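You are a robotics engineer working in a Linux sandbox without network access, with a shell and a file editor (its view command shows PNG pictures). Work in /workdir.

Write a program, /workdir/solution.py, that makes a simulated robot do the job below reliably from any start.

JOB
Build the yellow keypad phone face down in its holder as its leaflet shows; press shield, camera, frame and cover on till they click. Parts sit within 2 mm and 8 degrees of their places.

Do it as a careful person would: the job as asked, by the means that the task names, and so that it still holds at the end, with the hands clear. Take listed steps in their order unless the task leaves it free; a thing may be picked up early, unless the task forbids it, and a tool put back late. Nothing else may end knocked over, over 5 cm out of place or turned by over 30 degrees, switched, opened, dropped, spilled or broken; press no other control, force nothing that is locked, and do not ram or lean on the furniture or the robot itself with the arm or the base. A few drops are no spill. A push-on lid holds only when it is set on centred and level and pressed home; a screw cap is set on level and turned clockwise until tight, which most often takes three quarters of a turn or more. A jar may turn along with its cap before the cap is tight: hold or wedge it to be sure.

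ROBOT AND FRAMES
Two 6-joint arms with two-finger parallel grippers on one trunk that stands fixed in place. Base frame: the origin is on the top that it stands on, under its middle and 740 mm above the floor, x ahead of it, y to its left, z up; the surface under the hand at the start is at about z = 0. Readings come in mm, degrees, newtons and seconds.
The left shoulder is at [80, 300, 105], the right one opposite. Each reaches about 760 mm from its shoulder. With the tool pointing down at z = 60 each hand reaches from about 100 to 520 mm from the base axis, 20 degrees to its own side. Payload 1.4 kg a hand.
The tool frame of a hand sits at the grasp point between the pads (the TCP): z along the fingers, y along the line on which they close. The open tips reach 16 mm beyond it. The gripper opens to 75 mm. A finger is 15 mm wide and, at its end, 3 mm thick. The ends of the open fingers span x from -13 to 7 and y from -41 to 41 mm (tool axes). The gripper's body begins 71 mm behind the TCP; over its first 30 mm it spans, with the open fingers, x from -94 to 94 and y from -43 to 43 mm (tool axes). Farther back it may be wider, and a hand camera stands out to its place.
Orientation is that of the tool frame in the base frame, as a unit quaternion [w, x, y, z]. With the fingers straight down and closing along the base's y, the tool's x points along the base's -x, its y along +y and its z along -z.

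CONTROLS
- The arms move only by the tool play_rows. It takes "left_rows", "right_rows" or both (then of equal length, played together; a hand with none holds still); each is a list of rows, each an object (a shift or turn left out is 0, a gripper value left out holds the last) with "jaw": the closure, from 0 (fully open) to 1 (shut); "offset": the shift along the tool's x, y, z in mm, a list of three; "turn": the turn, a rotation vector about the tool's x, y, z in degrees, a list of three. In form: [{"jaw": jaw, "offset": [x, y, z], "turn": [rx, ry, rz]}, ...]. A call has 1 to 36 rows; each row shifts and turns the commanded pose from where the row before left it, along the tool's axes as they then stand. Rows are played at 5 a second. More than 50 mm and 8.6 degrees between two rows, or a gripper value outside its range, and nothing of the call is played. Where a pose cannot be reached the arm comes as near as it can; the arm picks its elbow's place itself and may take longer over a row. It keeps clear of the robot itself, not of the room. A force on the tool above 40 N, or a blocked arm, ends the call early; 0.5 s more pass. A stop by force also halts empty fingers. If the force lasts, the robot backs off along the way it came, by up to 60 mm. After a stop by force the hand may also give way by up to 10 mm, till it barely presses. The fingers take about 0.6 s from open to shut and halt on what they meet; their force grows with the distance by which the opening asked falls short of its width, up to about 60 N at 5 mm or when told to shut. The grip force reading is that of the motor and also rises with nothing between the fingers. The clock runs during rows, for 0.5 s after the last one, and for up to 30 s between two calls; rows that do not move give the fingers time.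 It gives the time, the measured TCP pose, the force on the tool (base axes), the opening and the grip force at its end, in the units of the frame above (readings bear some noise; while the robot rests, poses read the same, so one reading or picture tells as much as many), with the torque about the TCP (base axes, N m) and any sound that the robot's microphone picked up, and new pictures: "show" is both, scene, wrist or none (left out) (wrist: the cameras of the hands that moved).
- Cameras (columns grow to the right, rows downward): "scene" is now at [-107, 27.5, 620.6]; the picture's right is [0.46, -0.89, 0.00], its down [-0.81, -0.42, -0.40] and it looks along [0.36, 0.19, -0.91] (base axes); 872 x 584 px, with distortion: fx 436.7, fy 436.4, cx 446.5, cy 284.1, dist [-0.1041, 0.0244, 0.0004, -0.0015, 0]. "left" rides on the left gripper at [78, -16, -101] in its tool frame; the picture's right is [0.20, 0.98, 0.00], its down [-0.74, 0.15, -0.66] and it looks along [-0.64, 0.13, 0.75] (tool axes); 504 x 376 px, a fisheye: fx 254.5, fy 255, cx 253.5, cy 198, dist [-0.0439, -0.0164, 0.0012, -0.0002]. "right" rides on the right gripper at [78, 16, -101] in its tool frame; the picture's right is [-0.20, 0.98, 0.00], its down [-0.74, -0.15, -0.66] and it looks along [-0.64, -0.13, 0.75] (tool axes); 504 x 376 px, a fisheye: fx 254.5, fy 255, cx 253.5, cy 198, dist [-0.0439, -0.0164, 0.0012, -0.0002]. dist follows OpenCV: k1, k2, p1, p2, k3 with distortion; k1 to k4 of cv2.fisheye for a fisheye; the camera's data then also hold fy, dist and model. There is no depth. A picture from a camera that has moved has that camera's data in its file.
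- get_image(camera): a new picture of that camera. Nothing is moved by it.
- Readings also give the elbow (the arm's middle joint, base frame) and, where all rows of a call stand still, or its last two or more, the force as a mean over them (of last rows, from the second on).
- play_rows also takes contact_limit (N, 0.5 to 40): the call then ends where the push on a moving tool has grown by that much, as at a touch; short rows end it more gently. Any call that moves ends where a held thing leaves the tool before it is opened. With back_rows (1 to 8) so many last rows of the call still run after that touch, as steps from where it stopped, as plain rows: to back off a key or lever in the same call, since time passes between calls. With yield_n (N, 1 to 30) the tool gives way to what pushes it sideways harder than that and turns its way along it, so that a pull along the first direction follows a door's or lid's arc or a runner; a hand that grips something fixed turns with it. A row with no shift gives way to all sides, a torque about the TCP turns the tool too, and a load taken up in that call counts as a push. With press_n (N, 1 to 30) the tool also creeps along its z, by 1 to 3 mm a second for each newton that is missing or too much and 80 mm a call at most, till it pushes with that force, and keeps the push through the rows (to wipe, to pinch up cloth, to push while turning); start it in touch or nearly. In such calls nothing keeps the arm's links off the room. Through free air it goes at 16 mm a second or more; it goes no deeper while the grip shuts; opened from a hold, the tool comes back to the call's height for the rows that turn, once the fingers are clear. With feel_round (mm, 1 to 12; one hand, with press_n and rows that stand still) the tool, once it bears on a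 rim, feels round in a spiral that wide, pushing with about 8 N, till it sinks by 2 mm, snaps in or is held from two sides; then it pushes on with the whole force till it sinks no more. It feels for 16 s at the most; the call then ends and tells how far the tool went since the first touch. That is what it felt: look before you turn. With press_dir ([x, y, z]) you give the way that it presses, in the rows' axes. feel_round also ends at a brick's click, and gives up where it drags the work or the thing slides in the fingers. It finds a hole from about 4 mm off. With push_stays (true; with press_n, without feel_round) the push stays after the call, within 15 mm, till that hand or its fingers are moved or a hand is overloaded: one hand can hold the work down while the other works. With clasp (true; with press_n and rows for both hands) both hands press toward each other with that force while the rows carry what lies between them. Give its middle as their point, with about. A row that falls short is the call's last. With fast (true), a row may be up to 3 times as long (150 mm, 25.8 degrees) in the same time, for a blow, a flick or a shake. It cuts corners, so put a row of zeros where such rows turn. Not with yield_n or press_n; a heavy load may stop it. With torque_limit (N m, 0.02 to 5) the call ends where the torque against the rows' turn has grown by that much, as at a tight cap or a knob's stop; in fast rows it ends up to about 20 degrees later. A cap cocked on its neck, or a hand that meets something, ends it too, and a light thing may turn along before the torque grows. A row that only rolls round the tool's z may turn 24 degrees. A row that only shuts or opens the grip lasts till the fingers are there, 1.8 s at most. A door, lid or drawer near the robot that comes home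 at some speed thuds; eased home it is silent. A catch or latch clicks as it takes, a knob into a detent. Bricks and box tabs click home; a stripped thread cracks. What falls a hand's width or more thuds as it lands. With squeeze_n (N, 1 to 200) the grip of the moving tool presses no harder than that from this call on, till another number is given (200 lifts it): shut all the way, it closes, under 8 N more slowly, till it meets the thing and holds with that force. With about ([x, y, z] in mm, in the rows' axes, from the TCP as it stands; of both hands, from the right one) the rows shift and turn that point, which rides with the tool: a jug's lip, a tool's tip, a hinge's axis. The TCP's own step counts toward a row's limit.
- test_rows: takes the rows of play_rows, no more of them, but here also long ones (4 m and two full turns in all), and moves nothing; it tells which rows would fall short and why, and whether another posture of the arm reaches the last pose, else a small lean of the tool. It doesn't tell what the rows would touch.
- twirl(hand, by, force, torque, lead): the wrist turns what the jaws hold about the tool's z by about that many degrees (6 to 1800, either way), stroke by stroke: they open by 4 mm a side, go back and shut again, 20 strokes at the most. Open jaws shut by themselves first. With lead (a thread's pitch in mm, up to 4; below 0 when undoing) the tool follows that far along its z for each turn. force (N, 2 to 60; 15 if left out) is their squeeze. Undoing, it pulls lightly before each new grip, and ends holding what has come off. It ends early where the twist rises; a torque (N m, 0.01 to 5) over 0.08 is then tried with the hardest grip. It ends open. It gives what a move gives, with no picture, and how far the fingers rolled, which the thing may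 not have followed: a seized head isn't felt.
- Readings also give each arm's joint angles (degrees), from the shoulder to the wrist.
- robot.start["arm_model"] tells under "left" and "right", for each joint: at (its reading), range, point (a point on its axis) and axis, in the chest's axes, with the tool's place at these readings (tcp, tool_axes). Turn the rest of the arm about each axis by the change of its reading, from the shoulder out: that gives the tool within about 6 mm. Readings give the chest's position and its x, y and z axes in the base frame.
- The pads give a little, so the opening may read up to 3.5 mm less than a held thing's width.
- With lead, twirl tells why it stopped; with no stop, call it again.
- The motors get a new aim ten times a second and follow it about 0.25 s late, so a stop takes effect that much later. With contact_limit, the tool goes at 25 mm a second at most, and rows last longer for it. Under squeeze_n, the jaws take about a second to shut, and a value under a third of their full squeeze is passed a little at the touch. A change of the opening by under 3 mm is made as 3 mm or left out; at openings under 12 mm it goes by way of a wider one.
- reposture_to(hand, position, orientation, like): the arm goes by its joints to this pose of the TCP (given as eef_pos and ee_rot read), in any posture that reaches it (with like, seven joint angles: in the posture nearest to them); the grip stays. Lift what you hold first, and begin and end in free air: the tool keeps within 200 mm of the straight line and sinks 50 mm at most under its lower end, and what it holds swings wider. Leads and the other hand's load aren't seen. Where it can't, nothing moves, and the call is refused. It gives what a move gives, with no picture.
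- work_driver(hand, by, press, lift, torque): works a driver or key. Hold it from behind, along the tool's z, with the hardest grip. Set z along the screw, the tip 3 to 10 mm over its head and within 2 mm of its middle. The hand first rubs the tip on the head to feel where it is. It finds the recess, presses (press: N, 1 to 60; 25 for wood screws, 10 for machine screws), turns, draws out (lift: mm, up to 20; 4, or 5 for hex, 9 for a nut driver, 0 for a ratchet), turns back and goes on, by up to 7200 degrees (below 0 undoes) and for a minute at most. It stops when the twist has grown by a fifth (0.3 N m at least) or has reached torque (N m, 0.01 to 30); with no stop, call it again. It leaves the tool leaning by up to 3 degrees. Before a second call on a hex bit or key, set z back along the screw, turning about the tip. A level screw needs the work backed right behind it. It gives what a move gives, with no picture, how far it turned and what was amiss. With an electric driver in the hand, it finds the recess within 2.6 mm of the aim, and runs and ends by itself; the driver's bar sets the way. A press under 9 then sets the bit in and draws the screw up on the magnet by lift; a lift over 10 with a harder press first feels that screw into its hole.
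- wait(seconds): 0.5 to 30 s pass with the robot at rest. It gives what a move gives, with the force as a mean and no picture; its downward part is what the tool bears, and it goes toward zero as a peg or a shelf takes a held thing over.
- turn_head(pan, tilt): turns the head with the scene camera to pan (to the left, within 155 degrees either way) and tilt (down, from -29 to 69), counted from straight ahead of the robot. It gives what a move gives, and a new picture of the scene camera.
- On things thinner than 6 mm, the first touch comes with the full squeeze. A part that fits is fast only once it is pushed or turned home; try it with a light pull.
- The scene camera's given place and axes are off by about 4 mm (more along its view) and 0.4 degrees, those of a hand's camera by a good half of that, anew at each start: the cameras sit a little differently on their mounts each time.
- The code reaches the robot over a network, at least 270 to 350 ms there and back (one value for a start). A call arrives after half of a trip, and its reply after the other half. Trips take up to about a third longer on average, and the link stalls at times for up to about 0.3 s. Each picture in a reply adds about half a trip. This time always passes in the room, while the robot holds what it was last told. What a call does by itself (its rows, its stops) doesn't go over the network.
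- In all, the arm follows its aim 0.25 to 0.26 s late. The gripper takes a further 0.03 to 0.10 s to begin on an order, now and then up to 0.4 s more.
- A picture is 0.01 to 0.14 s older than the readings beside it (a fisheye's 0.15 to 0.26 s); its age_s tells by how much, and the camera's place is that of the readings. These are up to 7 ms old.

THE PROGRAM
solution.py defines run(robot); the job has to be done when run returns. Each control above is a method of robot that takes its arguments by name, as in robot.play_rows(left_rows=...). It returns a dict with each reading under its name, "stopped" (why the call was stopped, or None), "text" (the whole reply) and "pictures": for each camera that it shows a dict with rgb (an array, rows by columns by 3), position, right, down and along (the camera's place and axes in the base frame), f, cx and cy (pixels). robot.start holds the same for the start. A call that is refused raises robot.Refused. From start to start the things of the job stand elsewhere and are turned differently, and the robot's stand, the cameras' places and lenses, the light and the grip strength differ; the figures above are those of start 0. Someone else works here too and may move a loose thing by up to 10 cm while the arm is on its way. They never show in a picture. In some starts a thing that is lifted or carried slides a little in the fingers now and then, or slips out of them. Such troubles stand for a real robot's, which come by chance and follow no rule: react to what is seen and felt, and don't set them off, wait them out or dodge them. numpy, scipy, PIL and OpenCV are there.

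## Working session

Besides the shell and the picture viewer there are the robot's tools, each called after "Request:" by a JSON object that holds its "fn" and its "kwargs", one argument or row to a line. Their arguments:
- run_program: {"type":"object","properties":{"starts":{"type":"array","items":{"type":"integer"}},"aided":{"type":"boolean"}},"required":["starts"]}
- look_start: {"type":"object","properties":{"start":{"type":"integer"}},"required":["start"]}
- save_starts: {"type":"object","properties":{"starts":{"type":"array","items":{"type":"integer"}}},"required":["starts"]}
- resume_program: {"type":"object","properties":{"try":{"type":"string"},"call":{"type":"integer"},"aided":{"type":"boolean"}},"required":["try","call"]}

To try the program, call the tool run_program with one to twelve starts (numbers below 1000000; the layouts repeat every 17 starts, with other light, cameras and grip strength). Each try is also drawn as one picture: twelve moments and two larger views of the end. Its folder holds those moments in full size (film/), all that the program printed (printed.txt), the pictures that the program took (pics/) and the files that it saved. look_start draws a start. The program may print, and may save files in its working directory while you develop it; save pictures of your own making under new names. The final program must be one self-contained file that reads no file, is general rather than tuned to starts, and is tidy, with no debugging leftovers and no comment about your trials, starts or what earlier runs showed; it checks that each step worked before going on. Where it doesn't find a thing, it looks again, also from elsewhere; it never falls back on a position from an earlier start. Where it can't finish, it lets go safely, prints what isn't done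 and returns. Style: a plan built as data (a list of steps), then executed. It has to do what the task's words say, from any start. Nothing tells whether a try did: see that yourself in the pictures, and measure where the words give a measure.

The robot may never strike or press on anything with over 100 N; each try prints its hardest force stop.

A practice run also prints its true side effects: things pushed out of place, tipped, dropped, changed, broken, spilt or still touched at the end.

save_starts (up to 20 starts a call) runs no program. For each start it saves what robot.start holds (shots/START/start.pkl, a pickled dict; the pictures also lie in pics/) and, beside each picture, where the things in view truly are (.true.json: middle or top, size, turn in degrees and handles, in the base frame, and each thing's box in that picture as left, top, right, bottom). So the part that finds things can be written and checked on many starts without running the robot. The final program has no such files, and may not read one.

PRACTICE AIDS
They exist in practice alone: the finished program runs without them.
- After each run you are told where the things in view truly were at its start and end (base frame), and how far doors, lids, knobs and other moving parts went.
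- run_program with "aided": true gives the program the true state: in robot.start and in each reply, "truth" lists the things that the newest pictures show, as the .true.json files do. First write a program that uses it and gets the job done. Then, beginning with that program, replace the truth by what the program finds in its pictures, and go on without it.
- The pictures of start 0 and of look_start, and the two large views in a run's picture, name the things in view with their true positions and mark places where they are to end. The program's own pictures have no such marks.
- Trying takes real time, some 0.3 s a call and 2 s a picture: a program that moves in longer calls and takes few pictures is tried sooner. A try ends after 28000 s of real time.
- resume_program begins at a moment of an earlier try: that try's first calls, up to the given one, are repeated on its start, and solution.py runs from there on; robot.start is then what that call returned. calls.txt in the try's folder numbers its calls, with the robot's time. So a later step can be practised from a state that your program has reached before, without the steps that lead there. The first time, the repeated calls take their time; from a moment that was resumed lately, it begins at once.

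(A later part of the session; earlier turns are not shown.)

```bash
cd /workdir/dev; cat src/h_sight.py src/i_bench.py src/j_find.py
```

```text
# ---------------------------------------------------------------- looking

VIEW_DOUBT = doubt_of(0.12, 0.12, 0.2, 0.12, 0.12, 0.06)     # what no single picture can get better than
RANGE_DOUBT = 0.004                                          # and the same for its distance, as a share


def assemble(world, name, without=None):
    """The prisms of a thing with all that lies on it."""
    prisms = list(LOOKS[name])
    for child in world.children(name):
        if child != without:
            place = world.places[child]
            prisms += moved(assemble(world, child, without), *place[:3, 3], yaw_of(place))
    return prisms


def stack_of(world, name):
    """All that a thing lies in or on, from the bottom up, and the thing itself."""
    return (stack_of(world, world.parents[name]) if world.parents[name] in LOOKS else []) + [name]


def root_of(world, name):
    return stack_of(world, name)[0]


def cover_of(world, picture, name):
    """The pixels that a thing may cover."""
    shape = Shape(assemble(world, name))
    corners = [(x, y, z) for x in (shape.low[0] - 1, shape.high[0] + 1) for y in (shape.low[1] - 1, shape.high[1] + 1)
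               for z in (0, shape.high[2])]
    return picture.outline(carry(world.pose(name, picture.camera), corners))


def observe(world, picture, name, hidden, without=None, least=0.36, slack=None, over=None):
    """Aligns a thing's model with a picture and, if they match, tells the map. Returns the fit.

    With `slack`, a thing that is not where the map expects it is taken to have moved by about so much.
    `over` names what is behind a held thing.
    """
    shape = Shape(assemble(world, name, without))
    guess, slope = world.between(picture.camera, name)
    eye = inv(guess)[:3, 3]
    doubt = slope @ world.cov @ slope.T + VIEW_DOUBT + np.pad(np.outer(eye, eye), (0, 3)) * RANGE_DOUBT ** 2
    span = np.clip(220, 1.7 * eye[2], 4 * abs(eye[2]))
    low, high = np.maximum(shape.low, eye - span), np.minimum(shape.high, eye + span)
    if eye[2] < 20 or (high - low)[:2].min() < 4:
        return Fit(guess, np.zeros((6, 6)))
    pixel = np.linalg.norm(eye - np.clip(eye * (1, 1, 0), low + (high - low) / 4, high - (high - low) / 4)) / picture.focal[0]
    cell = max(0.7 * pixel, np.sqrt(np.prod((high - low)[:2]) / 60000))
    if without:
        hidden = hidden | cover_of(world, picture, without)
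    root = over or root_of(world, name)
    backdrop = None if root == name else (Shape(assemble(world, root, name)), world.pose(root, picture.camera))
    start, reach = guess, 3 * np.sqrt(doubt[0, 0] + doubt[1, 1] + doubt[2, 2] / 2)
    if reach > 9 * cell:
        turns = 2 * np.sqrt(doubt[5, 5]) * np.linspace(-1, 1, 5) if doubt[5, 5] > 2 else [0]
        for _, start in search(picture, shape, guess, reach, turns, max(2 * cell, reach / 30), hidden):
            pass
    if reach > 4 * cell:
        start = fit(picture, shape, guess, doubt, 2 * cell, start, hidden, (low, high), backdrop, 6).place
    found = fit(picture, shape, guess, doubt, cell, start, hidden, (low, high), backdrop)
    step = step_of(inv(guess) @ found.place)
    found.surprise = np.sqrt(step @ np.linalg.solve(doubt, step))
    if slack is not None and found.seen > 0.15 and (found.match < least or found.surprise > 4.5):
        world.loosen(name, slack)
        return observe(world, picture, name, hidden, without, least, over=over)
    found.taken = found.match > least and found.seen > 0.15 and found.surprise < 7
    if found.taken:
        world.learn(slope, doubt, step, found.information)
    return found


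def observe_fingers(world, hand):
    """Learns how the hand's camera sits on its mount from the look of the empty fingers."""
    picture, shape = hand.picture(), Shape(fingers_look(hand.width), FINGER_SECTIONS[0, 0])
    guess, slope = world.between(hand.camera, hand.side + " fingers")
    doubt = slope @ world.cov @ slope.T + doubt_of(0.15, 0.1, 0.25, 0.02, 0.02, 0.02)
    window = ((-10, -hand.width / 2 - 12), (42, hand.width / 2 + 12))
    found = fit(picture, shape, guess, doubt, 1.2, window=window)
    found = fit(picture, shape, guess, doubt, 0.5, found.place, window=window)
    if found.match > 0.8:
        world.learn(slope, doubt, step_of(inv(guess) @ found.place), found.information)
    return found


def fixture_at(world, place, margin):
    """The holder or rack that a pose lies on or close by, or None."""
    gaps = {name: (np.abs((inv(world.pose(name)) @ place)[:2, 3]) - LOOKS[name][0][0].max(0)).max() for name in FIXTURES}
    name = min(gaps, key=gaps.get)
    return name if gaps[name] < margin else None


def radius_of(name):
    return np.hypot(*PARTS[name].size[:2]) / 2


def underside(name, inset=0.0):
    """A grid of points over a part's underside."""
    x, y = np.meshgrid(*(np.linspace(inset - size / 2, size / 2 - inset, 2 + int(size / 2)) for size in PARTS[name].size[:2]))
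    return np.c_[x.ravel(), y.ravel(), np.zeros(x.size)]


class Relief:
    """How high the things on the map stand over the table, each a millimetre wider than it is."""
    CORNER, CELL = np.array([0.0, -750.0]), 0.5

    def __init__(self, world, *without):
        self.heights = np.zeros((3000, 1400), np.float32)
        places = {name: world.pose(name) for name in LOOKS if name in world.places and not {*without} & {*stack_of(world, name)}}
        tops = [carry(places[name], np.c_[outline, np.full(len(outline), high)]) for name in places for outline, _, high, _ in LOOKS[name]]
        for top in sorted(tops, key=lambda top: top[:, 2].max()):
            corners = np.round((top[:, :2] - self.CORNER) / self.CELL * 16).astype(np.int32)
            cv2.fillPoly(self.heights, [corners], float(top[:, 2].max()), shift=4)
        self.heights = cv2.dilate(self.heights, cv2.getStructuringElement(cv2.MORPH_ELLIPSE, (5, 5)))

    def gaps(self, place, points):
        """How high some points of a frame lie over the relief."""
        points = carry(place, points)
        x, y = np.clip(np.round((points[:, :2] - self.CORNER) / self.CELL), 0, np.array(self.heights.shape[::-1]) - 1).astype(int).T
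        return points[:, 2] - self.heights[y, x]
# ---------------------------------------------------------------- moving and looking

CLEAR = 56.0            # height at which the finger ends travel over the work
HIGH = 115.0            # height at which they clear everything else on the table
SLID = doubt_of(1.5, 0.02, 1.0, 0.05, 3, 0.05)      # in the hand's frame
SHIFTED = doubt_of(1.5, 1.5, 1.0, 3, 3, 3)


class Bench:
    """The two hands and the map, with the moves and looks that all steps share."""

    def __init__(self, robot):
        self.robot, self.world = robot, Map()
        self.hands = [Hand(robot, self.world, side) for side in ("left", "right")]
        self.active = None

    def park(self, hand):
        way = 1 if hand.side == "left" else -1
        up = hand.over(hand.angles, max(0.0, HIGH - hand.place[2, 3]))
        hand.drive(hand.stance(hand_pose((240, 485 * way, 150), 45 * way, 25)), [up])
        if self.active is hand:
            self.active = None

    def make_way(self, hand):
        if self.active not in (None, hand):
            self.park(self.active)

    def cramped(self, place):
        """Whether the gripper's body is close to the foot of an arm with the hand in this pose."""
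        return place[2, 3] < 100 and min(hand.distance(carry(place, (0, 0, 100))) for hand in self.hands) < 200

    def reaches(self, hand, goal):
        if not hand.reaches(goal):
            return False
        if self.cramped(goal):
            self.make_way(hand)
            return hand.permits(goal)
        return True

    def travel(self, hand, goal, rise, **options):
        """Up, across and down to some height over a pose, with the other hand out of the way."""
        self.make_way(hand)
        self.active, here, there = hand, hand.place, hand.stance(goal)
        cruise = HIGH if self.cramped(here) or self.cramped(goal) else np.clip(max(here[2, 3], goal[2, 3]), CLEAR, HIGH)
        stops = [hand.over(hand.angles, max(0.0, cruise - here[2, 3])), hand.over(there, max(rise, cruise - goal[2, 3]))]
        near = np.linalg.norm((goal - here)[:2, 3]) < 45 and here[2, 3] > goal[2, 3] + rise - 14 and not self.cramped(goal)
        hand.drive(hand.over(there, rise), [] if near else stops, look=True, **options)

    def hover(self, point, height):
        """Points the nearer hand at a point from some height over it, as steeply as it can. Returns that hand."""
        for hand in sorted(self.hands, key=lambda hand: hand.distance(point) - 60 * (hand is self.active)):
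            for pitch in (0, 5, 10, -10, 15, 20, -20, 25, 30, 35, 40):
                goal = hand_pose(point, hand.bearing(point), pitch) @ pose((0, 0, height / np.cos(np.radians(pitch))))
                if self.reaches(hand, goal):
                    self.travel(hand, goal, 0, opening=OPEN)
                    return hand
        raise Trouble("no hand gets over that place")

    def circle(self, hand):
        """Rolls the wrist to either side, and yields before and after each turn: the camera has then moved."""
        middle = hand.angles
        yield
        for side in (1, -1):
            angles = middle + 40 * side * ROLL
            if self.reaches(hand, hand.true_pose(angles)[0]):
                hand.drive(angles, look=True)
                yield

    def view(self, hand):
        """A picture of the hand's camera, whose place is corrected by the fixtures that it shows."""
        picture = hand.picture()
        picture.hidden |= grow(picture.fingers, 2)
        for name in FIXTURES:
            observe(self.world, picture, name, None)
        picture.place = self.world.pose(picture.camera)
        return picture

    def sight(self, hand, names, slack=None):
        """Looks with a hand's camera at things and at what they lie on. Returns the fit of each."""
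        world, picture = self.world, hand.picture()
        hidden = grow(picture.fingers, 2).astype(np.uint8)
        if hand.holding:
            hidden |= cover_of(world, picture, hand.holding)
        lying = [name for name in names if name != hand.holding]
        stack = stack_of(world, lying[0]) if lying else [None]
        for lower, upper in zip(stack, stack[1:]):
            observe(world, picture, lower, hidden, without=upper if len(lying) == 1 and stack[0] == "holder" else None)
        fits = {name: observe(world, picture, name, hidden, slack=slack) for name in lying}
        if hand.holding in names:
            turned = adjoint(world.pose(hand.side, hand.holding))
            fits[hand.holding] = observe(world, picture, hand.holding, grow(picture.fingers, 1).astype(np.uint8),
                                         slack=turned @ SLID @ turned.T, over=stack[0])
        return fits

    def look(self, hand, *names, slack=None):
        """Tells whether all these things are seen where they should be, unless they are out of view."""
        return all(found.taken or found.seen < 0.15 for found in self.sight(hand, names, slack).values())

    def fingertip(self, name, spot, hands=None):
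        """The hand that best reaches a spot on a thing with its shut fingers, and its pose in the thing's frame."""
        point = carry(self.world.pose(name), spot)
        options = [(hand, hand_pose(point, hand.bearing(point), pitch) @ pose((6.4 if pitch else 1, 0, 0)))
                   for hand in hands or self.hands for pitch in range(0, 31, 5)]
        costs = [tilt_of(goal) + hand.stretch(goal) + 4 * (hand is not self.active) for hand, goal in options]
        for hand, goal in (options[index] for index in np.argsort(costs)):
            if self.reaches(hand, goal):
                return hand, inv(self.world.pose(name)) @ goal
        raise Trouble(f"no hand reaches the {name}")

    def touch(self, hand, name, stand):
        """Sets the shut fingers gently on a thing, with the hand in this pose of the thing's frame."""
        def goal():
            return self.world.pose(name) @ stand

        self.travel(hand, goal(), 24, opening=0, squeeze_n=10)
        if not self.look(hand, name):
            raise Trouble(f"the {name} is not to be seen")
        hand.drive(hand.stance(goal()) + hand.shoulder(6), look=True)
        for _ in range(3):
            self.look(hand, name)
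            if hand.trim(goal(), 0.8, 10):
                break
        hand.sink(hand.place[2, 3] - goal()[2, 3] + 1, look=True)
        self.look(hand, name)
        say('  touch', name, err(hand, goal()), hand.reply[hand.side + '_contact_force'])

    def feel(self, hand, name, stand, within):
        """Takes in that the hand bears on something, and so stands as high as this pose in a thing's frame."""
        error = hand.place[2, 3] - (self.world.pose(name) @ stand)[2, 3]
        say('  feel', name, error)
        if abs(error) < within:
            place = inv(self.world.pose(name)) @ raised(hand.place, -error)
            self.world.measure(name, hand.side, place, (99, 99, 0.2, 99, 99, 99))
# ---------------------------------------------------------------- finding a part that may lie anywhere

LOW = 48.0                      # height of the finger ends over a part for a close look
SURE, LIKELY = 0.45, 0.25       # likenesses
FAR = 545.0                     # the leaflet stands beyond this
LEANS = [(np.cos(angle), np.sin(angle), 0) for angle in np.radians(np.arange(0, 360, 60))]


@dataclass
class Lead:
    likeness: float
    posture: str            # the part's name, or that of its look on its side
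    place: np.ndarray


def postures_of(name):
    return [name, ON_SIDE[name]] if name in ON_SIDE else [name]


def loose_doubt(posture):
    tilt = 8 if radius_of(posture) > 12 else 4
    return doubt_of(4, 4, 6, tilt, tilt, 10)


def lead_to(posture, likeness, place):
    """A part on its side shows little of itself, so that its likeness counts for less."""
    return Lead(likeness - (0 if PARTS[posture].host else 0.15), posture, place)


def sightings(world, view, name, plane, reach, thorough):
    """Leads to where a view shows a part on a level plane, within reach of its origin; the best first."""
    backdrops = {fixture: (Shape(assemble(world, fixture)), inv(view.place) @ world.pose(fixture)) for fixture in FIXTURES}
    pixel, leads = np.linalg.norm((view.place - plane)[:3, 3]) / view.focal[0], []
    for posture in postures_of(name):
        shape, radius, doubt = Shape(LOOKS[posture]), radius_of(posture), loose_doubt(posture)
        cell = max(0.8 * pixel, radius / 16)
        yaws = np.arange(0, PARTS[posture].same, min(30, np.degrees(2.5 * cell / radius)))
        found = search(view, shape, inv(view.place) @ plane, reach, yaws, cell, count=3)
        if thorough and posture == name:
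            leaning = []
            for axis in LEANS:
                half = np.abs(np.cross(axis, (0, 0, 1))) @ PARTS[name].size / 2
                rise = min(0.45 * half, 14)
                lean = pose(rotation=turn(axis, np.degrees(np.arcsin(rise / half))))
                leaning += search(view, shape, inv(view.place) @ raised(plane, rise), reach, yaws, cell, count=2, lean=lean)
            found += sorted(leaning, key=lambda pair: -pair[0])[:4]
        for _, thing in found:
            backdrop = backdrops.get(fixture_at(world, view.place @ thing, radius + 5))
            rough = fit(view, shape, thing, doubt, 1.5 * cell, backdrop=backdrop, rounds=6)
            fine = fit(view, shape, thing, doubt, max(0.7 * pixel, radius / 50), rough.place, backdrop=backdrop, rounds=6)
            leads.append(lead_to(posture, fine.likeness, view.place @ fine.place))
    return sorted(leads, key=lambda lead: -lead.likeness)


def triangulate(world, views, lead):
    """A lead as several views bear it out, worked out on a map of its own."""
    sketch, posture = Map(), lead.posture
    for name in LOOKS:
        if name in world.places:
            sketch.put(name, world.parents[name], world.places[name], np.zeros((6, 6)))
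    parent = fixture_at(world, lead.place, radius_of(posture) + 5)
    sketch.put(posture, parent, inv(world.pose(parent)) @ lead.place, loose_doubt(posture))
    for _ in range(2):
        sketch.reserve(posture, loose_doubt(posture))
        likenesses = []
        for view in views:
            sketch.put(view.camera, None, view.place, doubt_of(0.3, 0.3, 0.3, 0.08, 0.08, 0.08))
            found = observe(sketch, view, posture, None, least=0.25)
            likenesses.append(found.likeness * found.taken)
    return lead_to(posture, np.sort(likenesses)[-2:].mean(), sketch.pose(posture))


def settle(world, name):
    """Takes in that a part rests on what is under it, and that it lies level unless it is propped up."""
    relief, place, points = Relief(world, name), world.pose(name), underside(name, 1.5)
    level = np.radians(tilt_of(place)) * radius_of(name) < 1.7
    place, tilt = (flat(*place[:3, 3], yaw_of(place)), 0.3) if level else (place, 99)
    gaps = relief.gaps(place, points)
    gaps = gaps[np.abs(gaps) < 3.5]
    rest = raised(place, -np.percentile(gaps, 25 if level else 0)) if len(gaps) else place
    world.measure(None, name, rest, (99, 99, (0.3 if level else 1.0) if len(gaps) else 99, tilt, tilt, 99))


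class Finder:
    """Searches the table with the hands' cameras for parts that are not on the map."""

    def __init__(self, bench):
        self.bench, self.world = bench, bench.world
        self.leads, self.hints, self.round = {name: [] for name in PARTS if PARTS[name].host}, {}, None

    def lose(self, posture):
        """Takes a part off the map, with all that lies in it, and keeps in mind where it was."""
        for child in self.world.children(posture):
            self.lose(child)
        name = next(name for name in self.leads if posture in postures_of(name))
        self.hints[name], self.leads[name] = self.world.pose(posture)[:2, 3], []
        self.world.forget(posture)

    def posture(self, name):
        return next((posture for posture in postures_of(name) if posture in self.world.places), None)

    def find(self, name):
        """Makes sure that a part is on the map, and returns the name under which it is there."""
        if not self.posture(name) and not any(self.tour(name, spots) for spots in self.tours(name)):
            raise Stuck(f"the {name} is nowhere to be seen")
        return self.posture(name)

    def raster(self, xs, ys):
        middle = self.world.pose("holder")[1, 3]
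        return [(x, middle + y) for column, y in enumerate(ys) for x in xs[::-1 if column % 2 else 1]]

    def usual_round(self):
        """The places about the holder, going on from the one that was looked at last."""
        self.round = self.round or deque(self.raster((160, 310, 460), (30, -120, -270, 180)))
        for _ in range(len(self.round)):
            self.round.rotate(-1)
            yield self.round[-1]

    def tours(self, name):
        """Lists of places to look at: where the part was last, round that, and then all over the table, twice."""
        if name in self.hints:
            hint = self.hints.pop(name)
            yield [hint]
            yield [hint + offset for offset in ((-60, -60), (60, -60), (60, 60), (-60, 60))]
        yield self.usual_round()
        yield self.raster((150, 240, 380, 460), (-45, -195, -320, 105, 255, 405))

    def tour(self, name, spots):
        if self.follow(name, SURE):
            return True
        for x, y in spots:
            self.scout(name, np.array((np.clip(x, 150, 460), y, 0)))
            if self.follow(name, SURE):
                return True
        return self.follow(name, LIKELY)

    def scout(self, wanted, spot):
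        """Looks at a place from high up, and notes leads to all parts that are missing."""
        try:
            view = self.bench.view(self.bench.hover(spot, HIGH))
        except Trouble:
            return
        holder, planes = self.world.pose("holder"), [(flat(*spot[:2], 2), 110)]
        if np.abs(holder[:2, 3] - spot[:2]).max() < 130:
            planes.append((raised(holder, -Relief(self.world).gaps(holder, underside("shell")).mean()), 70))
        for name, leads in self.leads.items():
            for plane, reach in planes if not self.posture(name) else []:
                found = sightings(self.world, view, name, plane, reach, name == wanted)
                leads += [lead for lead in found if lead.likeness > LIKELY and lead.place[0, 3] < FAR]
                say(' scout', np.array(spot), name, [(l.posture[-4:], round(l.likeness, 2), l.place[:3, 3].round().tolist()) for l in found[:2]])

    def follow(self, name, least):
        """Goes after the best few leads of at least this likeness. Tells whether one led to the part."""
        for _ in range(3):
            lead = max(self.leads[name], key=lambda lead: lead.likeness, default=None)
            if lead is None or lead.likeness < least:
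                break
            self.leads[name] = [other for other in self.leads[name] if np.linalg.norm((other.place - lead.place)[:2, 3]) > 15]
            if self.confirm(name, lead):
                return True
        return False

    def confirm(self, name, lead):
        """Looks at a lead from three sides, high up and then close by, and puts the part on the map if it is there."""
        bench, world, least = self.bench, self.world, LIKELY + 0.05
        for close in (False, True):
            point = lead.place[:3, 3]
            try:
                hand = bench.hover(point, LOW if close else HIGH - point[2])
            except Trouble:
                return False
            views = [bench.view(hand) for _ in bench.circle(hand)]
            bottom = carry(lead.place, underside(lead.posture))[:, 2].min()
            leads = [lead] + sightings(world, views[0], name, flat(*point[:2], max(bottom, 0)), 12 + radius_of(name) / 4, True)[:3]
            lead = max((triangulate(world, views, one) for one in leads), key=lambda one: one.likeness)
            say(' confirm', lead.posture, lead.likeness, step_of(lead.place), tilt_of(lead.place), len(views), true(name))
            if lead.likeness < least or not -8 < lead.place[2, 3] < 50:
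                return False
            least = LIKELY if lead.likeness > SURE + 0.1 else SURE
        world.put(lead.posture, hand.camera, inv(views[-1].place) @ lead.place, doubt_of(0.7, 0.7, 1.5, 2, 2, 2))
        world.hand_to(lead.posture, fixture_at(world, lead.place, radius_of(name) + 5))
        settle(world, lead.posture)
        say(' FOUND', lead.posture, world.parents[lead.posture], step_of(world.pose(lead.posture)), true(name))
        return True
```

```bash
cd /workdir/dev; cat src/k_moves.py src/l_parts.py
```

```text
# ---------------------------------------------------------------- planning how to move a part

MOST_ROLL = 125.0
EASY = 30.0         # the cost up to which a move is not worth bettering
HOP = 12.0          # the cost of setting a part down on its way
BODY = np.array([(x, y, 89.0) for x in (-94, -70, 94) for y in np.linspace(-35, 35, 5)])    # of the gripper, in the hand's frame


@dataclass
class Berth:
    """A place where a part can be set down: its seat, or somewhere to take hold of it anew."""
    host: str
    place: np.ndarray
    seat: bool = False
    cost: float = 0.0


@dataclass
class Grasp:
    hold: np.ndarray        # the hand's pose in the part's frame
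    kind: tuple             # the axis along which the fingers close, and which way round the hand is
    opening: float
    clearance: float        # how far the hand could go down from there
    fit_for_seat: bool
    cost: float


@dataclass
class Move:
    name: str
    hand: Hand
    grasp: Grasp
    berth: Berth
    cost: float = 0.0


def hold_for(part, axis, yaw, pitch, shift, tips):
    """The hand's pose in a part's frame, with the pads' touching patch at `shift` from the middle of its sides."""
    lean = np.radians(abs(pitch))
    patch = min(5.5, 0.5 * min(part.size[2] - tips, 3.0) / max(np.tan(lean), 1e-3))
    middle = flat(0, 0, tips + patch * np.sin(lean), yaw - 90 * axis) @ hand_pose((shift, 0, 0), 0, pitch)
    return middle @ pose((6.4 - patch if pitch >= 0 else patch - 4.6, 0, 0))


def landing(name, hold):
    """How a held part leans as it is set down on a rack: so far that the hand need not, or that it falls on its back."""
    pitch = np.degrees(np.arcsin(hold[2, 0]))
    lean = turn(hold[:3, 1], pitch - np.clip(pitch, -5, 30)) if PARTS[name].host else turn("x", -45)
    return pose((0, 0, -(underside(name) @ lean.T)[:, 2].min()), lean)


@functools.cache
def finger_sweep(width, opening):
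    """Points of the space through which the fingers shut from an opening to a width, in the hand's frame."""
    points = []
    for height in (0, 1.5, 3, 5, 8, 12, 18, 26, 36):
        (near, _), _, (far, outer), _ = finger_section(height, opening, 1)
        x, y = np.meshgrid(*(np.linspace(a, b, 2 + int((b - a) / 2)) for a, b in ((near, far), (width / 2 + 1, outer))))
        points += [np.c_[x.ravel(), side * y.ravel(), np.full(x.size, height)] for side in (-1, 1)]
    return np.vstack(points)


class Planner:
    """Chooses the hand, the grasp and the place to go to for a part that is on the map."""

    def __init__(self, bench, name, misses=None, without=None):
        self.bench, self.world, self.name, self.part, self.misses = bench, bench.world, name, PARTS[name], misses or Counter()
        self.relief = Relief(bench.world, name, without)
        corners = np.vstack([carry(self.world.pose(fixture), np.pad(LOOKS[fixture][0][0], ((0, 0), (0, 1)))) for fixture in FIXTURES])
        self.span = corners[:, 1].min(), corners[:, 1].max()

    def plan(self, to_seat=True):
        """A move straight to the seat if that is easy, or else to a place from which it is; None if there is none."""
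        source = self.world.pose(self.name)
        direct = self.best(source, self.seats()) if to_seat and self.part.host else None
        if direct and direct.cost < EASY:
            return direct
        return min(filter(None, (direct, self.best(source, self.stages()))), key=lambda move: move.cost, default=None)

    def clearing(self, move):
        """A move that takes away a neighbour which makes this move hard or rules it out, or None."""
        here = self.world.pose(self.name)[:3, 3]
        for name in PARTS:
            if name != self.name and self.world.parents.get(name, "holder") in (None, BIG, SMALL):
                if np.linalg.norm(self.world.pose(name)[:3, 3] - here) < radius_of(name) + radius_of(self.name) + 12:
                    freed, planner = Planner(self.bench, self.name, self.misses, name).plan(), Planner(self.bench, name)
                    if freed and (move is None or freed.cost < move.cost - 25):
                        berths = [berth for berth in planner.stages() if np.linalg.norm(self.place_of(berth)[:3, 3] - here) > 45]
                        return planner.best(self.world.pose(name), berths)
        return None

    def seats(self):
        return [Berth(self.part.host, flat(*self.part.seat, spin), True) for spin in range(0, 360, self.part.same)]

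    def stages(self):
        """Free places on the racks, each with the cost of going on from there to the seat."""
        part, small, berths = self.part, radius_of(self.name) < 35, []
        for other in PARTS.values():
            if other.rack == BIG or other.rack and small and (other is part or min(np.subtract(other.size, part.size)[:2]) > -4 + 14 * (part.tips[0] >= 0)):
                spot = (*other.slot, 6 if small and other.rack == BIG else RACK_TOP)
                berths += [Berth(other.rack, flat(*spot, yaw)) for yaw in range(0, 360, 45 if small and other.size[0] > 30 else 180)]
        berths = [berth for berth in berths if self.relief.gaps(self.place_of(berth), underside(self.name, -3)).min() > -1.5]
        for berth in berths if part.host else []:
            onward = self.best(self.place_of(berth), self.seats(), easy=True)
            berth.cost = HOP + (onward.cost if onward else 200)
        return berths

    def place_of(self, berth):
        return self.world.pose(berth.host) @ berth.place

    def grasps(self, source, easy):
        """The grasps whose fingers keep clear of everything round a part that lies in this pose."""
        part, deeper = self.part, 0.0 if easy else 0.5 * min(sum(self.misses.values()), 2) * (self.part.tips[1] < 0)
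        tips, pitches = np.mean(part.tips) - deeper, range(0, 26, 5) if easy else range(-35, 61, 5)
        for axis in range(2 if part.host and part.size[1] < OPEN - 8 else 1):
            width, scale = part.size[axis], max(1.0, part.size[1 - axis] / 20)
            sweeps = [(width + margin, finger_sweep(width, width + margin)) for margin in (12, 6, 3.5)]
            rank = part.grips.find("xy"[axis])
            for yaw, pitch, shift in itertools.product((90, 270), pitches, (0,) if easy else (0, 2, -2, 4, -4)):
                hold = hold_for(part, axis, yaw, pitch, shift * scale, tips)
                for tight, (opening, sweep) in enumerate(sweeps):
                    clearance = self.relief.gaps(source @ hold, sweep).min()
                    lift = max(0.0, 0.3 - clearance)
                    if tips + lift < max(part.size[2] - 0.7, 0.45):
                        plain = rank >= 0 and abs(shift * scale) <= 2 and tips + lift < part.tips[1] + 0.3 and pitch <= 35
                        cost = (abs(pitch) + 3 * (pitch < 0) + 8 * max(rank, 0) + 3 * abs(shift) + 6 * tight + 10 * lift
                                + 15 * self.misses[axis, yaw] * (not easy))
                        yield Grasp(raised(hold, lift), (axis, yaw), opening, clearance + lift, plain, cost)
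                    if lift == 0:
                        break

    def awkwardness(self, hand, place):
        """What a pose of the hand costs: for the wrist's roll, the arm's reach, and a camera over unknown ground."""
        roll, (_, y, z) = abs(wrap(yaw_of(place) - hand.bearing(place[:3, 3]))), carry(place, (-90, 0, 100))
        if roll > MOST_ROLL or self.relief.gaps(place, BODY).min() < 3:
            return np.inf
        outside = max(0.0, self.span[0] - y, y - self.span[1]) * np.interp(z, (60, 100), (0.7, 0.3))
        return 0.02 * roll + 0.01 * hand.distance(place[:3, 3]) + hand.stretch(place) + outside

    def best(self, source, berths, easy=False):
        """The cheapest move from a pose to one of some berths. With `easy`, only the plainest grasps are tried."""
        targets, seat, options = [self.place_of(berth) for berth in berths], any(berth.seat for berth in berths), []
        for grasp, hand in itertools.product(list(self.grasps(source, easy)), self.bench.hands):
            cost = grasp.cost + self.awkwardness(hand, source @ grasp.hold)
            if cost < np.inf and (grasp.fit_for_seat or not seat):
                hold = grasp.hold if seat else landing(self.name, grasp.hold) @ grasp.hold
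                options += [(cost + berth.cost, grasp, hand, berth, target @ hold) for berth, target in zip(berths, targets)]
        best, reaches = None, {}
        for cost, grasp, hand, berth, end in sorted(options, key=lambda option: option[0]):
            if best and cost >= best.cost:
                break
            move, key = Move(self.name, hand, grasp, berth, cost + self.awkwardness(hand, end)), (id(grasp), hand)
            if move.cost < (best.cost if best else np.inf) and reaches.get(key, True):
                width, reaches[key] = self.part.size[grasp.kind[0]], key in reaches or self.bench.reaches(hand, source @ grasp.hold)
                if (reaches[key] and (seat or self.relief.gaps(end, finger_sweep(width, width + 8)).min() > -1.0)
                        and self.bench.reaches(hand, end)):
                    best = move
        return best
# ---------------------------------------------------------------- handling parts


def nearest_seat(world, name):
    part = PARTS[name]
    return flat(*part.seat, np.round(yaw_of(world.pose(name, part.host)) / part.same) * part.same)


def lie_of(world, name):
    """How a part lies in the frame of its seat."""
    return inv(nearest_seat(world, name)) @ world.pose(name, PARTS[name].host)


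def pick(bench, move):
    """Takes a part by its sides and lifts it."""
    world, hand, name, grasp, part = bench.world, move.hand, move.name, move.grasp, PARTS[move.name]
    axis, planned = grasp.kind[0], world.places[name]
    width, window = part.size[axis], (part.tips[1] - part.tips[0]) / 2

    def goal():
        return world.pose(name) @ grasp.hold

    relief, sweep = Relief(world), finger_sweep(width - 6, grasp.opening + 6)
    hover = 6.5 - min(0.0, *(relief.gaps(goal() @ pose((x, 0, 0)), sweep).min() for x in (-3, 3)))
    bench.travel(hand, goal(), hover + 19, opening=grasp.opening)
    if not bench.look(hand, name, slack=doubt_of(4, 4, 0.3, 0.3, 0.3, 5)):
        raise Gone(f"the {name} is not where it was")
    if np.linalg.norm((world.places[name] - planned)[:2, 3]) > 4:
        raise Trouble(f"the {name} has shifted")
    hand.drive(hand.stance(goal()) + hand.shoulder(hover), look=True)
    for _ in range(4):
        if not bench.look(hand, name):
            raise Gone(f"the {name} is not where it was")
        if hand.trim(goal(), (grasp.opening - width) / 8, 2.0):
            break
    on_floor = grasp.clearance < 2.5 and world.parents[name] != part.host
    if on_floor:
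        hand.sink(hand.place[2, 3] - goal()[2, 3] + grasp.clearance + 1, look=True)
        bench.look(hand, name)
        bench.feel(hand, name, raised(grasp.hold, -grasp.clearance), 2.5)
    if not on_floor or grasp.clearance > window + 0.1 or abs(hand.place[2, 3] - goal()[2, 3] + grasp.clearance) > 1:
        too_high = 0
        for attempt in itertools.count():
            slack = window + 0.08 * max(attempt - 3, 0)
            if hand.trim(goal(), 0.9 + 0.05 * attempt, 1.0 + 0.1 * attempt, (-slack, slack)):
                break
            seen = bench.look(hand, name)
            too_high = too_high + 1 if hand.place[2, 3] > goal()[2, 3] + slack + 0.3 else 0
            if not seen or too_high > 3 or attempt > 10 or tilt_of(inv(goal()) @ hand.place) > 6:
                raise Missed(f"the fingers do not get round the {name}")
    say('  pick err', err(hand, goal()))
    hand.grip(0, part.squeeze)
    if not width - 3.5 < hand.width < width + 1.5:
        raise Missed(f"the fingers did not close on the {name}")
    order = [0, 1, 2, 3, 4, 5] if axis else [1, 0, 2, 4, 3, 5]
    world.hand_to(name, hand.side)
    world.loosen(name, doubt_of(*np.array([0.3, 3, 0.2, 3, 0.7, 5])[order]))
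    world.measure(hand.side, name, inv(grasp.hold), np.array([99, 0.1, 99, 0.3, 99, 0.3])[order])
    hand.holding = name
    hand.drive(hand.over(hand.angles, 25), [hand.angles + hand.shoulder(8)], look=True)
    if hand.width < width - 3.5:
        raise Missed(f"the {name} did not come up with the fingers")
    bench.look(hand, name)
    say('  in hand', step_of(inv(grasp.hold) @ world.pose(hand.side, name)), hand.width)


def insert(bench, move):
    """Lines the held part up over its seat by sight, sets it down there and lets go."""
    world, hand, name, part, seat = bench.world, move.hand, move.name, PARTS[move.name], move.berth.place

    def goal(rise=0.0):
        return raised(world.pose(part.host) @ seat @ world.pose(hand.side, name), rise)

    for rise in (22, 34):
        bench.travel(hand, goal(), rise)
        if bench.look(hand, part.host, name, slack=SHIFTED):
            break
    else:
        raise Trouble(f"the {name} and the {part.host} are not both to be seen")
    say('  in hand', step_of(inv(move.grasp.hold) @ world.pose(hand.side, name)), hand.width)
    hand.drive(hand.stance(goal(part.depth)) + hand.shoulder(12), look=True)
    bench.look(hand, part.host, name)
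    hand.drive(hand.stance(goal(part.depth)) + hand.shoulder(6), look=True)
    for jitter in ((0, 0), (0, 0), (0.5, 0), (-0.5, 0), None):
        for attempt in range(8):
            bench.look(hand, part.host)
            within = part.play * (0.45 + 0.04 * attempt)
            if hand.trim(pose((*(jitter or (0, 0)), 0)) @ goal(part.depth), within, np.degrees(2 * within / max(part.size[:2]))):
                break
        say('  lined', step_of(inv(seat) @ world.pose(name, part.host)), attempt)
        hand.sink(hand.place[2, 3] - goal()[2, 3], look=True)
        bench.look(hand, part.host, name)
        lie = inv(seat) @ world.pose(name, part.host)
        ray = lie[:3, 3] - (inv(seat) @ world.pose(hand.camera, part.host))[:3, 3]
        offset = lie[:2, 3] + ray[:2] / ray[2] * (np.clip(lie[2, 3], 0, part.depth + part.proud) - lie[2, 3])
        low = lie[2, 3] < 0.7 * part.depth + part.proud or hand.place[2, 3] < (world.pose(part.host) @ seat)[2, 3] + 1.0
        say('  down ', step_of(lie), offset, low, hand.reply[hand.side + '_contact_force'], true(name))
        if jitter is None or low and np.abs(offset).max() < part.play + 0.15:
            break
        hand.rise(7, look=True)
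    release(bench, move, min(max(12.2, part.size[move.grasp.kind[0]] + 4.5), part.room))


def lay_down(bench, move):
    """Sets the held part down on a rack."""
    world, hand, name, berth = bench.world, move.hand, move.name, move.berth

    def goal():
        return world.pose(berth.host) @ berth.place @ landing(name, move.grasp.hold) @ world.pose(hand.side, name)

    bench.travel(hand, goal(), 22)
    bench.look(hand, berth.host, name)
    hand.drive(hand.stance(goal()) + hand.shoulder(8), look=True)
    for _ in range(3):
        bench.look(hand, berth.host)
        if hand.trim(goal(), 0.7, 3):
            break
    hand.sink(hand.place[2, 3] - goal()[2, 3])
    release(bench, move, max(14, PARTS[name].size[move.grasp.kind[0]] + 8))
    world.put(name, berth.host, berth.place, doubt_of(1.5, 1.5, 0.15, 0.3, 0.3, 4))


def release(bench, move, opening):
    """Takes the strain off the hand, lets go of the held part and draws the fingers up clear of it."""
    hand = move.hand
    hand.play([hand.ease()] * 2)
    hand.grip(opening)
    bench.world.hand_to(move.name, move.berth.host)
    hand.holding = None
    hand.rise(16, pace=0.2)


def misfit(world, name, proud):
    """How far a part is from lying flat in its seat, as a multiple of what pictures may be wrong by."""
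    part, lie = PARTS[name], lie_of(world, name)
    top = carry(lie, (0, 0, part.size[2]))
    rise = top[2] - part.size[2] - proud + np.abs(lie[2, :2]) @ np.maximum(np.divide(part.size[:2], 2) - 4, 0)
    return max(rise, 1.25 * (np.abs(top[:2]).max() - part.play)) / (0.48 + 0.012 * radius_of(name) + 0.6 * bool(part.proud))


def pin(world, name, proud=0.0):
    """Takes a part to lie flat in its seat, as near to where it was seen as its play allows."""
    part, lie = PARTS[name], lie_of(world, name)
    x, y = np.clip(carry(lie, (0, 0, part.size[2]))[:2], -part.play, part.play)
    twist = np.degrees(2 * part.play / max(part.size[:2]))
    place = nearest_seat(world, name) @ flat(x, y, proud, np.clip(yaw_of(lie), -twist, twist))
    world.put(name, part.host, place, doubt_of(0.3, 0.3, 0.03, 0.02, 0.02, twist / 2))


def inspect(bench, names, clicked, allowed):
    """Looks at parts in the phone from three sides, and returns those whose misfit is more than allowed."""
    world, proud = bench.world, {name: PARTS[name].proud * (name not in clicked) for name in names}
    for name in names:
        tilt = np.degrees(1.2 / np.array(PARTS[name].size[1::-1]))
        world.put(name, PARTS[name].host, raised(nearest_seat(world, name), proud[name]), doubt_of(1, 1, 1, *tilt, 2 * tilt.min()))
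    world.loosen("shell", doubt_of(0.4, 0.4, 0, 0, 0, 0.3))
    middle = np.mean([world.pose(name)[:3, 3] for name in names], axis=0)
    hand, views, bad = bench.hover(middle, CLEAR - middle[2]), Counter(), []
    for _ in bench.circle(hand):
        views.update(name for name, found in bench.sight(hand, names, SHIFTED).items() if found.taken)
    for name in names:
        say('RESULT', name, step_of(lie_of(world, name)), 'misfit', misfit(world, name, proud[name]), views[name], true(name))
        if views[name] < 2 or misfit(world, name, proud[name]) > allowed:
            bad.append(name)
        else:
            pin(world, name, proud[name])
    return bad


def press(bench, name, spot, clicked):
    """Presses on a spot of a part with the shut fingers, harder and harder, until `clicked()` holds."""
    hand, stand = bench.fingertip(name, spot)
    bench.touch(hand, name, stand)
    for force in (8, 14, 20, 26, 32):
        if not clicked():
            hand.play([hand.leaning(np.array([0, 0, -force]))] * 4, pace=0.3)
            say('  press', force, err(hand, bench.world.pose(name) @ stand), hand.reply[hand.side + '_contact_force'], sounds(hand.reply))
    hand.play([hand.ease()] * 2, pace=0.3)
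    hand.rise(16, pace=0.3)
```

```bash
cd /workdir/dev; cat src/m_job.py; cat x_dev.py
```

```text
# ---------------------------------------------------------------- the job

PLAN = [
    ("survey",), ("take_stock",), ("gauge_fingers",),
    ("fit", "shell"),
    ("fit", "earpiece"), ("fit", "keypad"), ("fit", "display"), ("check", "shell", "earpiece", "keypad", "display"),
    ("fit", "board"),
    ("fit", "camera"), ("press", "camera"), ("fit", "shield"), ("press", "shield"),
    ("fit", "motor"), ("fit", "lamp"),
    ("fit", "sim"), ("fit", "speaker"), ("check", "motor", "lamp", "sim", "speaker"),
    ("fit", "frame"), ("press", "frame", "motor", "lamp", "sim", "speaker"),
    ("fit", "battery"),
    ("fit", "cover"), ("press", "cover"), ("check", "shell"),
]


class Job:
    """The steps of the plan. Each returns once it has worked, and raises Stuck if it cannot be done."""

    def __init__(self, robot):
        self.bench = Bench(robot)
        self.world, self.finder = self.bench.world, Finder(self.bench)
        self.move = self.origin = None          # the move that is under way, and the place where it began
        self.clicked, self.clicks_before, self.insertions = set(), {}, Counter()

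    def survey(self):
        """Learns how the hands' cameras sit, and finds holder and racks with the head's camera."""
        bench, world = self.bench, self.world
        for hand in bench.hands:
            observe_fingers(world, hand)
            bench.park(hand)
            for opening in (45, 18):
                hand.grip(opening, look=True)
                observe_fingers(world, hand)
        for pan, tilt in ((0, 62), (25, 60), (-25, 60), (0, 48)):
            picture = Picture(bench.robot.turn_head(pan=pan, tilt=tilt)["pictures"]["scene"], "scene")
            world.put("scene", None, picture.read, doubt_of(4, 4, 5, 0.4, 0.4, 0.4))
            if all([name in world.places or self.spot_fixture(picture, name) for name in FIXTURES]):
                return
        raise Stuck("the holder and both racks are not to be seen")

    def spot_fixture(self, picture, name):
        world, doubt = self.world, doubt_of(10, 10, 0.2, 0.05, 0.05, 3)
        stock = [part for part in PARTS if PARTS[part].rack == name]
        world.put(name, None, flat(340, 0, 0, -90), doubt)
        for part in stock:
            world.put(part, name, flat(*PARTS[part].slot, RACK_TOP), doubt_of(0.4, 0.4, 0.1, 0.2, 0.2, 0.7))
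        for _, thing in search(picture, Shape(assemble(world, name)), world.pose(name, "scene"), 460, range(-40, 41, 4), 3.0):
            place = world.pose("scene") @ thing
            world.put(name, None, flat(*place[:2, 3], 0, yaw_of(place)), doubt)
            found = observe(world, picture, name, None)
            if found.taken and found.likeness > SURE:
                return True
        for thing in stock + [name]:
            world.forget(thing)
        return False

    def take_stock(self):
        """Looks over the racks, and takes the parts that are not in their slots off the map."""
        bench, world = self.bench, self.world
        for rack, spots in ((BIG, [(85, 0, 0), (-85, 0, 0)]), (SMALL, [(0, -65, 0), (0, 65, 0)])):
            likeness = dict.fromkeys(world.children(rack), 0.0)
            for spot in spots:
                view = bench.view(bench.hover(carry(world.pose(rack), spot), HIGH))
                for name in likeness:
                    likeness[name] = max(likeness[name], observe(world, view, name, None).likeness)
            say('stock', {name: round(value, 2) for name, value in likeness.items()})
            for name in likeness:
                if likeness[name] < 0.35:
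                    world.forget(name)

    def gauge_fingers(self):
        """Each hand touches some flat tops within its reach, to learn where its fingers end."""
        bench = self.bench
        for hand in sorted(bench.hands, key=lambda hand: hand is not bench.active):
            for name, spot in (("battery", (0, 0, 5.3)), ("holder", (0, 0, 22)), ("board", (0, 10, 1.3))):
                try:
                    stand = bench.fingertip(name, spot, [hand])[1] if name in self.world.places else None
                    if stand is not None and tilt_of(stand) < 12:
                        bench.touch(hand, name, stand)
                        bench.feel(hand, name, stand, 1.6)
                        hand.rise(16)
                except Trouble:
                    self.recover()

    def fit(self, name):
        """Puts a part in its seat from wherever it lies, and goes on until it is seen to sit well."""
        misses = Counter()
        for _ in range(14):
            try:
                posture = self.finder.find(name)
                if self.at_seat(posture) and not inspect(self.bench, [name], self.clicked, self.allowed(name)):
                    return
                self.shift(posture, misses)
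            except Trouble as trouble:
                self.recover(trouble)
        raise Stuck(f"the {name} does not go into its seat")

    def allowed(self, name):
        """The misfit that passes: a part that looks a shade off each time that it is put in does sit well."""
        return min(1 + 0.25 * max(self.insertions[name] - 1, 0), 1.75)

    def at_seat(self, posture):
        part = PARTS[posture]
        if part.host not in self.world.places:
            return False
        lie = step_of(lie_of(self.world, posture))
        return self.world.parents[posture] == part.host or np.abs(lie[:3]).max() < 3 and np.abs(lie[3:]).max() < 10

    def shift(self, posture, misses, to_seat=True):
        """Takes a part to its seat or else to a rack, unless a neighbour has to be moved out of the way first."""
        bench, planner = self.bench, Planner(self.bench, posture, misses)
        move = planner.plan(to_seat)
        if move is None or move.cost > 2 * EASY:
            move = planner.clearing(move) or move
        if move is None:
            self.finder.lose(posture)
            raise Trouble(f"no hand can take the {posture}")
        say(move.hand.side, move.name, 'kind', move.grasp.kind, 'hold', step_of(move.grasp.hold), 'open', move.grasp.opening, 'clear', move.grasp.clearance, 'to', move.berth.host, step_of(move.berth.place), 'cost', move.cost)
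        self.move, self.origin = move, Berth("holder", self.world.pose(move.name, "holder"))
        self.clicks_before[move.name] = self.clicks()
        try:
            pick(bench, move)
        except Missed:
            misses[move.grasp.kind] += 1
            raise
        if move.berth.seat:
            insert(bench, move)
            self.insertions[move.name] += 1
        else:
            lay_down(bench, move)
            if tilt_of(landing(move.name, move.grasp.hold)) > 6:
                self.finder.lose(move.name)

    def check(self, *names):
        """Looks over parts again before they are covered, and puts right those that have been disturbed."""
        for name in inspect(self.bench, names, self.clicked, 1.5):
            self.fit(name)

    def clicks(self):
        return sum(hand.clicks for hand in self.bench.hands)

    def press(self, name, *beneath):
        """Presses a part till it clicks. One that does not is taken out, what is beneath it checked, and put in again."""
        def clicked():
            return self.clicks() > self.clicks_before.setdefault(name, self.clicks())

        for _ in range(4):
            try:
                for spot in PARTS[name].spots * 2:
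                    if not clicked():
                        press(self.bench, name, spot, clicked)
                say('PRESSED', name, clicked())
                if not clicked():
                    self.shift(name, Counter(), to_seat=not beneath)
                    if beneath:
                        self.check(*beneath)
            except Trouble as trouble:
                self.recover(trouble)
            if clicked() and name in self.world.places:
                self.clicked.add(name)
                return pin(self.world, name)
            self.fit(name)
        raise Stuck(f"the {name} does not click")

    def recover(self, trouble=None):
        """Gets the hand empty and clear of the work, and the map right about what it held."""
        say('TROUBLE', trouble)
        if isinstance(trouble, (Gone, Missed)):
            self.finder.lose(self.move.name)
            self.move.hand.holding = None
        for _ in range(3):
            with contextlib.suppress(Trouble):
                return self.bench.active and self.free(self.bench.active)

    def free(self, hand):
        hand.play([hand.ease()] * 3, pace=0.5)
        if hand.holding and hand.width > PARTS[hand.holding].size[self.move.grasp.kind[0]] - 3.5:
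            self.put_aside()
        elif hand.holding:
            self.finder.lose(hand.holding)
            hand.holding = None
        if hand.width > 1.5 and hand.reply[hand.side + "_grasp_force"] > 5:
            hand.grip(max(12.2, hand.width + 4.5))
        if hand.place[2, 3] < CLEAR - 5:
            hand.drive(hand.over(hand.angles, CLEAR - hand.place[2, 3]), [hand.angles + hand.shoulder(8)], pace=0.5)

    def put_aside(self):
        """Lays the held part down on a rack, or else where it came from, so that it can be taken anew."""
        bench, move = self.bench, self.move
        hand, planner = move.hand, Planner(bench, move.name)
        hold = landing(move.name, move.grasp.hold) @ move.grasp.hold
        berths = sorted(planner.stages(), key=lambda berth: berth.cost + planner.awkwardness(hand, planner.place_of(berth) @ hold))
        berth = next((berth for berth in berths if bench.reaches(hand, planner.place_of(berth) @ hold)), self.origin)
        self.world.put(move.name, hand.side, inv(move.grasp.hold), SHIFTED)
        lay_down(bench, Move(move.name, hand, move.grasp, berth))
        self.finder.lose(move.name)

    def withdraw(self):
        """Leaves the hands empty and clear of the work."""
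        self.recover()
        with contextlib.suppress(Trouble):
            self.bench.make_way(None)


def run(robot):
    job = Job(robot)
    for index, (step, *arguments) in enumerate(PLAN):
        say('=====', step, *arguments)
        try:
            getattr(job, step)(*arguments)
        except (Stuck, Trouble, robot.Refused) as trouble:
            print(f"Stopped: {trouble}. Not done:", ", ".join(" ".join(step) for step in PLAN[index:]))
            break
    job.withdraw()
# ---- development harness
import pickle, time, traceback, copy
np.set_printoptions(linewidth=220,suppress=True,precision=2)
NAMES={'shell':'front shell','keypad':'rubber keypad','display':'display module','earpiece':'blue earpiece','board':'circuit board','lamp':'torch lamp','motor':'vibration motor','speaker':'ringer speaker','sim':'sim card','battery':'green battery','shield':'shield can','camera':'square camera','frame':'inner frame','cover':'battery cover'}
CAP=800; WALL=[]; LOG=[]; TRUTH={}; LINES=[]
def slim(o):
    d={k:v for k,v in o.items() if k!='pictures'}
    d['pictures']={c:dict(p,rgb=cv2.imencode('.png',np.asarray(p['rgb']))[1].tobytes()) for c,p in (o.get('pictures') or {}).items()}
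    return d
def say(*a):
    LINES.append('[%d] '%(len(LOG)-1)+' '.join(('%.2f'%x if isinstance(x,float) else str(x)) for x in a))
class Spy:
    def __init__(s,robot):
        s._r=robot; s.start=robot.start; s.Refused=robot.Refused; LOG.append(('start',{},slim(robot.start))); s._t(robot.start)
    def _t(s,o):
        for t in o.get('truth') or []: TRUTH[t['name']]=t
    def __getattr__(s,n):
        def f(**k):
            if len(LOG)>CAP: raise SystemError('call cap')
            t0=time.time(); o=getattr(s._r,n)(**k); WALL.append(time.time()-t0); LOG.append((n,k,slim(o))); s._t(o); return o
        return f
OBS=[]; T0=time.time()
_observe=observe
def observe(world,picture,name,hidden,without=None,*a,**k):
    g=world.pose(name,picture.camera); snap=(dict(world.parents),dict(world.places)); n0=len(LINES)
    f=_observe(world,picture,name,hidden,without,*a,**k)
    if not world.arms: return f
    OBS.append(dict(i=len(LOG)-1,camera=picture.camera,name=name,without=without,guess=g,fit=(f.place,f.information,f.match,f.seen),snap=snap,root=world.pose(root_of(world,name),picture.camera),hidden=None if hidden is None else np.packbits(hidden)))
    if f.seen>0: say('   see',name,'m',f.match,'l',f.likeness,'v',f.seen,'s',float(getattr(f,'surprise',0)),step_of(inv(g)@f.place))
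    return f
def finish():
    say('END cpu',time.process_time(),'wall in calls',sum(WALL),'all',time.time()-T0); print('calls',len(LOG),'troubles',sum('TROUBLE' in l for l in LINES)-1)
    open('lines.txt','w').write('\n'.join(LINES)+'\n'); pickle.dump((LOG,OBS),open('log.pkl','wb'))
def tpose(t): return flat(*t['centre'][:2],t['foot_top_z'][0],t['yaw'])
def sounds(o): return [l for l in o['text'].split('\n') if not l.startswith(('left','right','time','chest','head'))]
def err(h,goal): return np.r_[h.place[:3,3]-goal[:3,3],rotvec(h.place[:3,:3]@goal[:3,:3].T)]
def true(name):
    t=TRUTH.get(NAMES.get(name.split()[0]),{}); return [t.get(k) for k in('centre','foot_top_z','yaw','tilt')]
_run=run
def experiment(robot): _run(robot)
def run(real):
    robot=Spy(real)
    try: experiment(robot)
    except Exception: print(traceback.format_exc()[-500:]); say(traceback.format_exc())
    finish()
```

```bash
cd /workdir/dev; cat slips.py; python slips.py 2>&1 | tail -40; ls /workdir; ls /workdir/*run* 2>/dev/null | head -40
```

```text
import pickle,glob,sys
for f in sorted(glob.glob('/workdir/runs/0[12]*/log.pkl')):
    if f.split('/')[3]<sys.argv[1]: continue
    try: L=pickle.load(open(f,'rb'))[0]; L[0][2]
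    except Exception as e: continue
    for i,(n,k,o) in enumerate(L):
        if o.get('stopped') and 'left the tool' in o['stopped']:
            side='left' if 'left hand' in o['stopped'] else 'right'; p=o[side+'_eef_pos']; before={}
            for j in range(i): before.update({t['name']:t for t in L[j][2].get('truth') or []})
            q=L[i-1][2][side+'_eef_pos']
            c=[t for t in before.values() if 'rack' not in t['name']]
            if not c: continue
            last=max(j for j in range(i) if L[j][2].get('truth')); q=L[last][2][side+'_eef_pos']
            name=min(c,key=lambda t:sum((a-b)**2 for a,b in zip(t['centre'],(q[0],q[1],q[2]-16))))['name']
            after=next((t for j in range(i+1,min(len(L),i+40)) for t in L[j][2].get('truth') or [] if t['name']==name),None)
            print(f.split('/')[3],i,name,'tcp',[round(x) for x in p],'rows',len(k.get(side+'_rows')),o['stopped'][8:17],'->',after and (after['centre'],after['tilt']))
Traceback (most recent call last):
  File "/workdir/dev/slips.py", line 3, in <module>
    if f.split('/')[3]<sys.argv[1]: continue
                       ~~~~~~~~^^^
IndexError: list index out of range
__pycache__
dev
pics
runs
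shots
solution.py
start0
tmp
002_start1
003_start1
004_start10
005_start13
006_start7
007_start0
007_start1
007_start3
008_start0
008_start1
008_start10
008_start12
008_start13
008_start14
008_start2
008_start3
008_start4
008_start5
008_start6
008_start8
009_start0
010_start0
010_start9
011_start0
011_start3
012_start10
012_start3
012_start9
013_start0
013_start3
013_start7
013_start9
014_start0
014_start3
014_start9
015_start13
015_start3
015_start7
015_start9
016_start0
```

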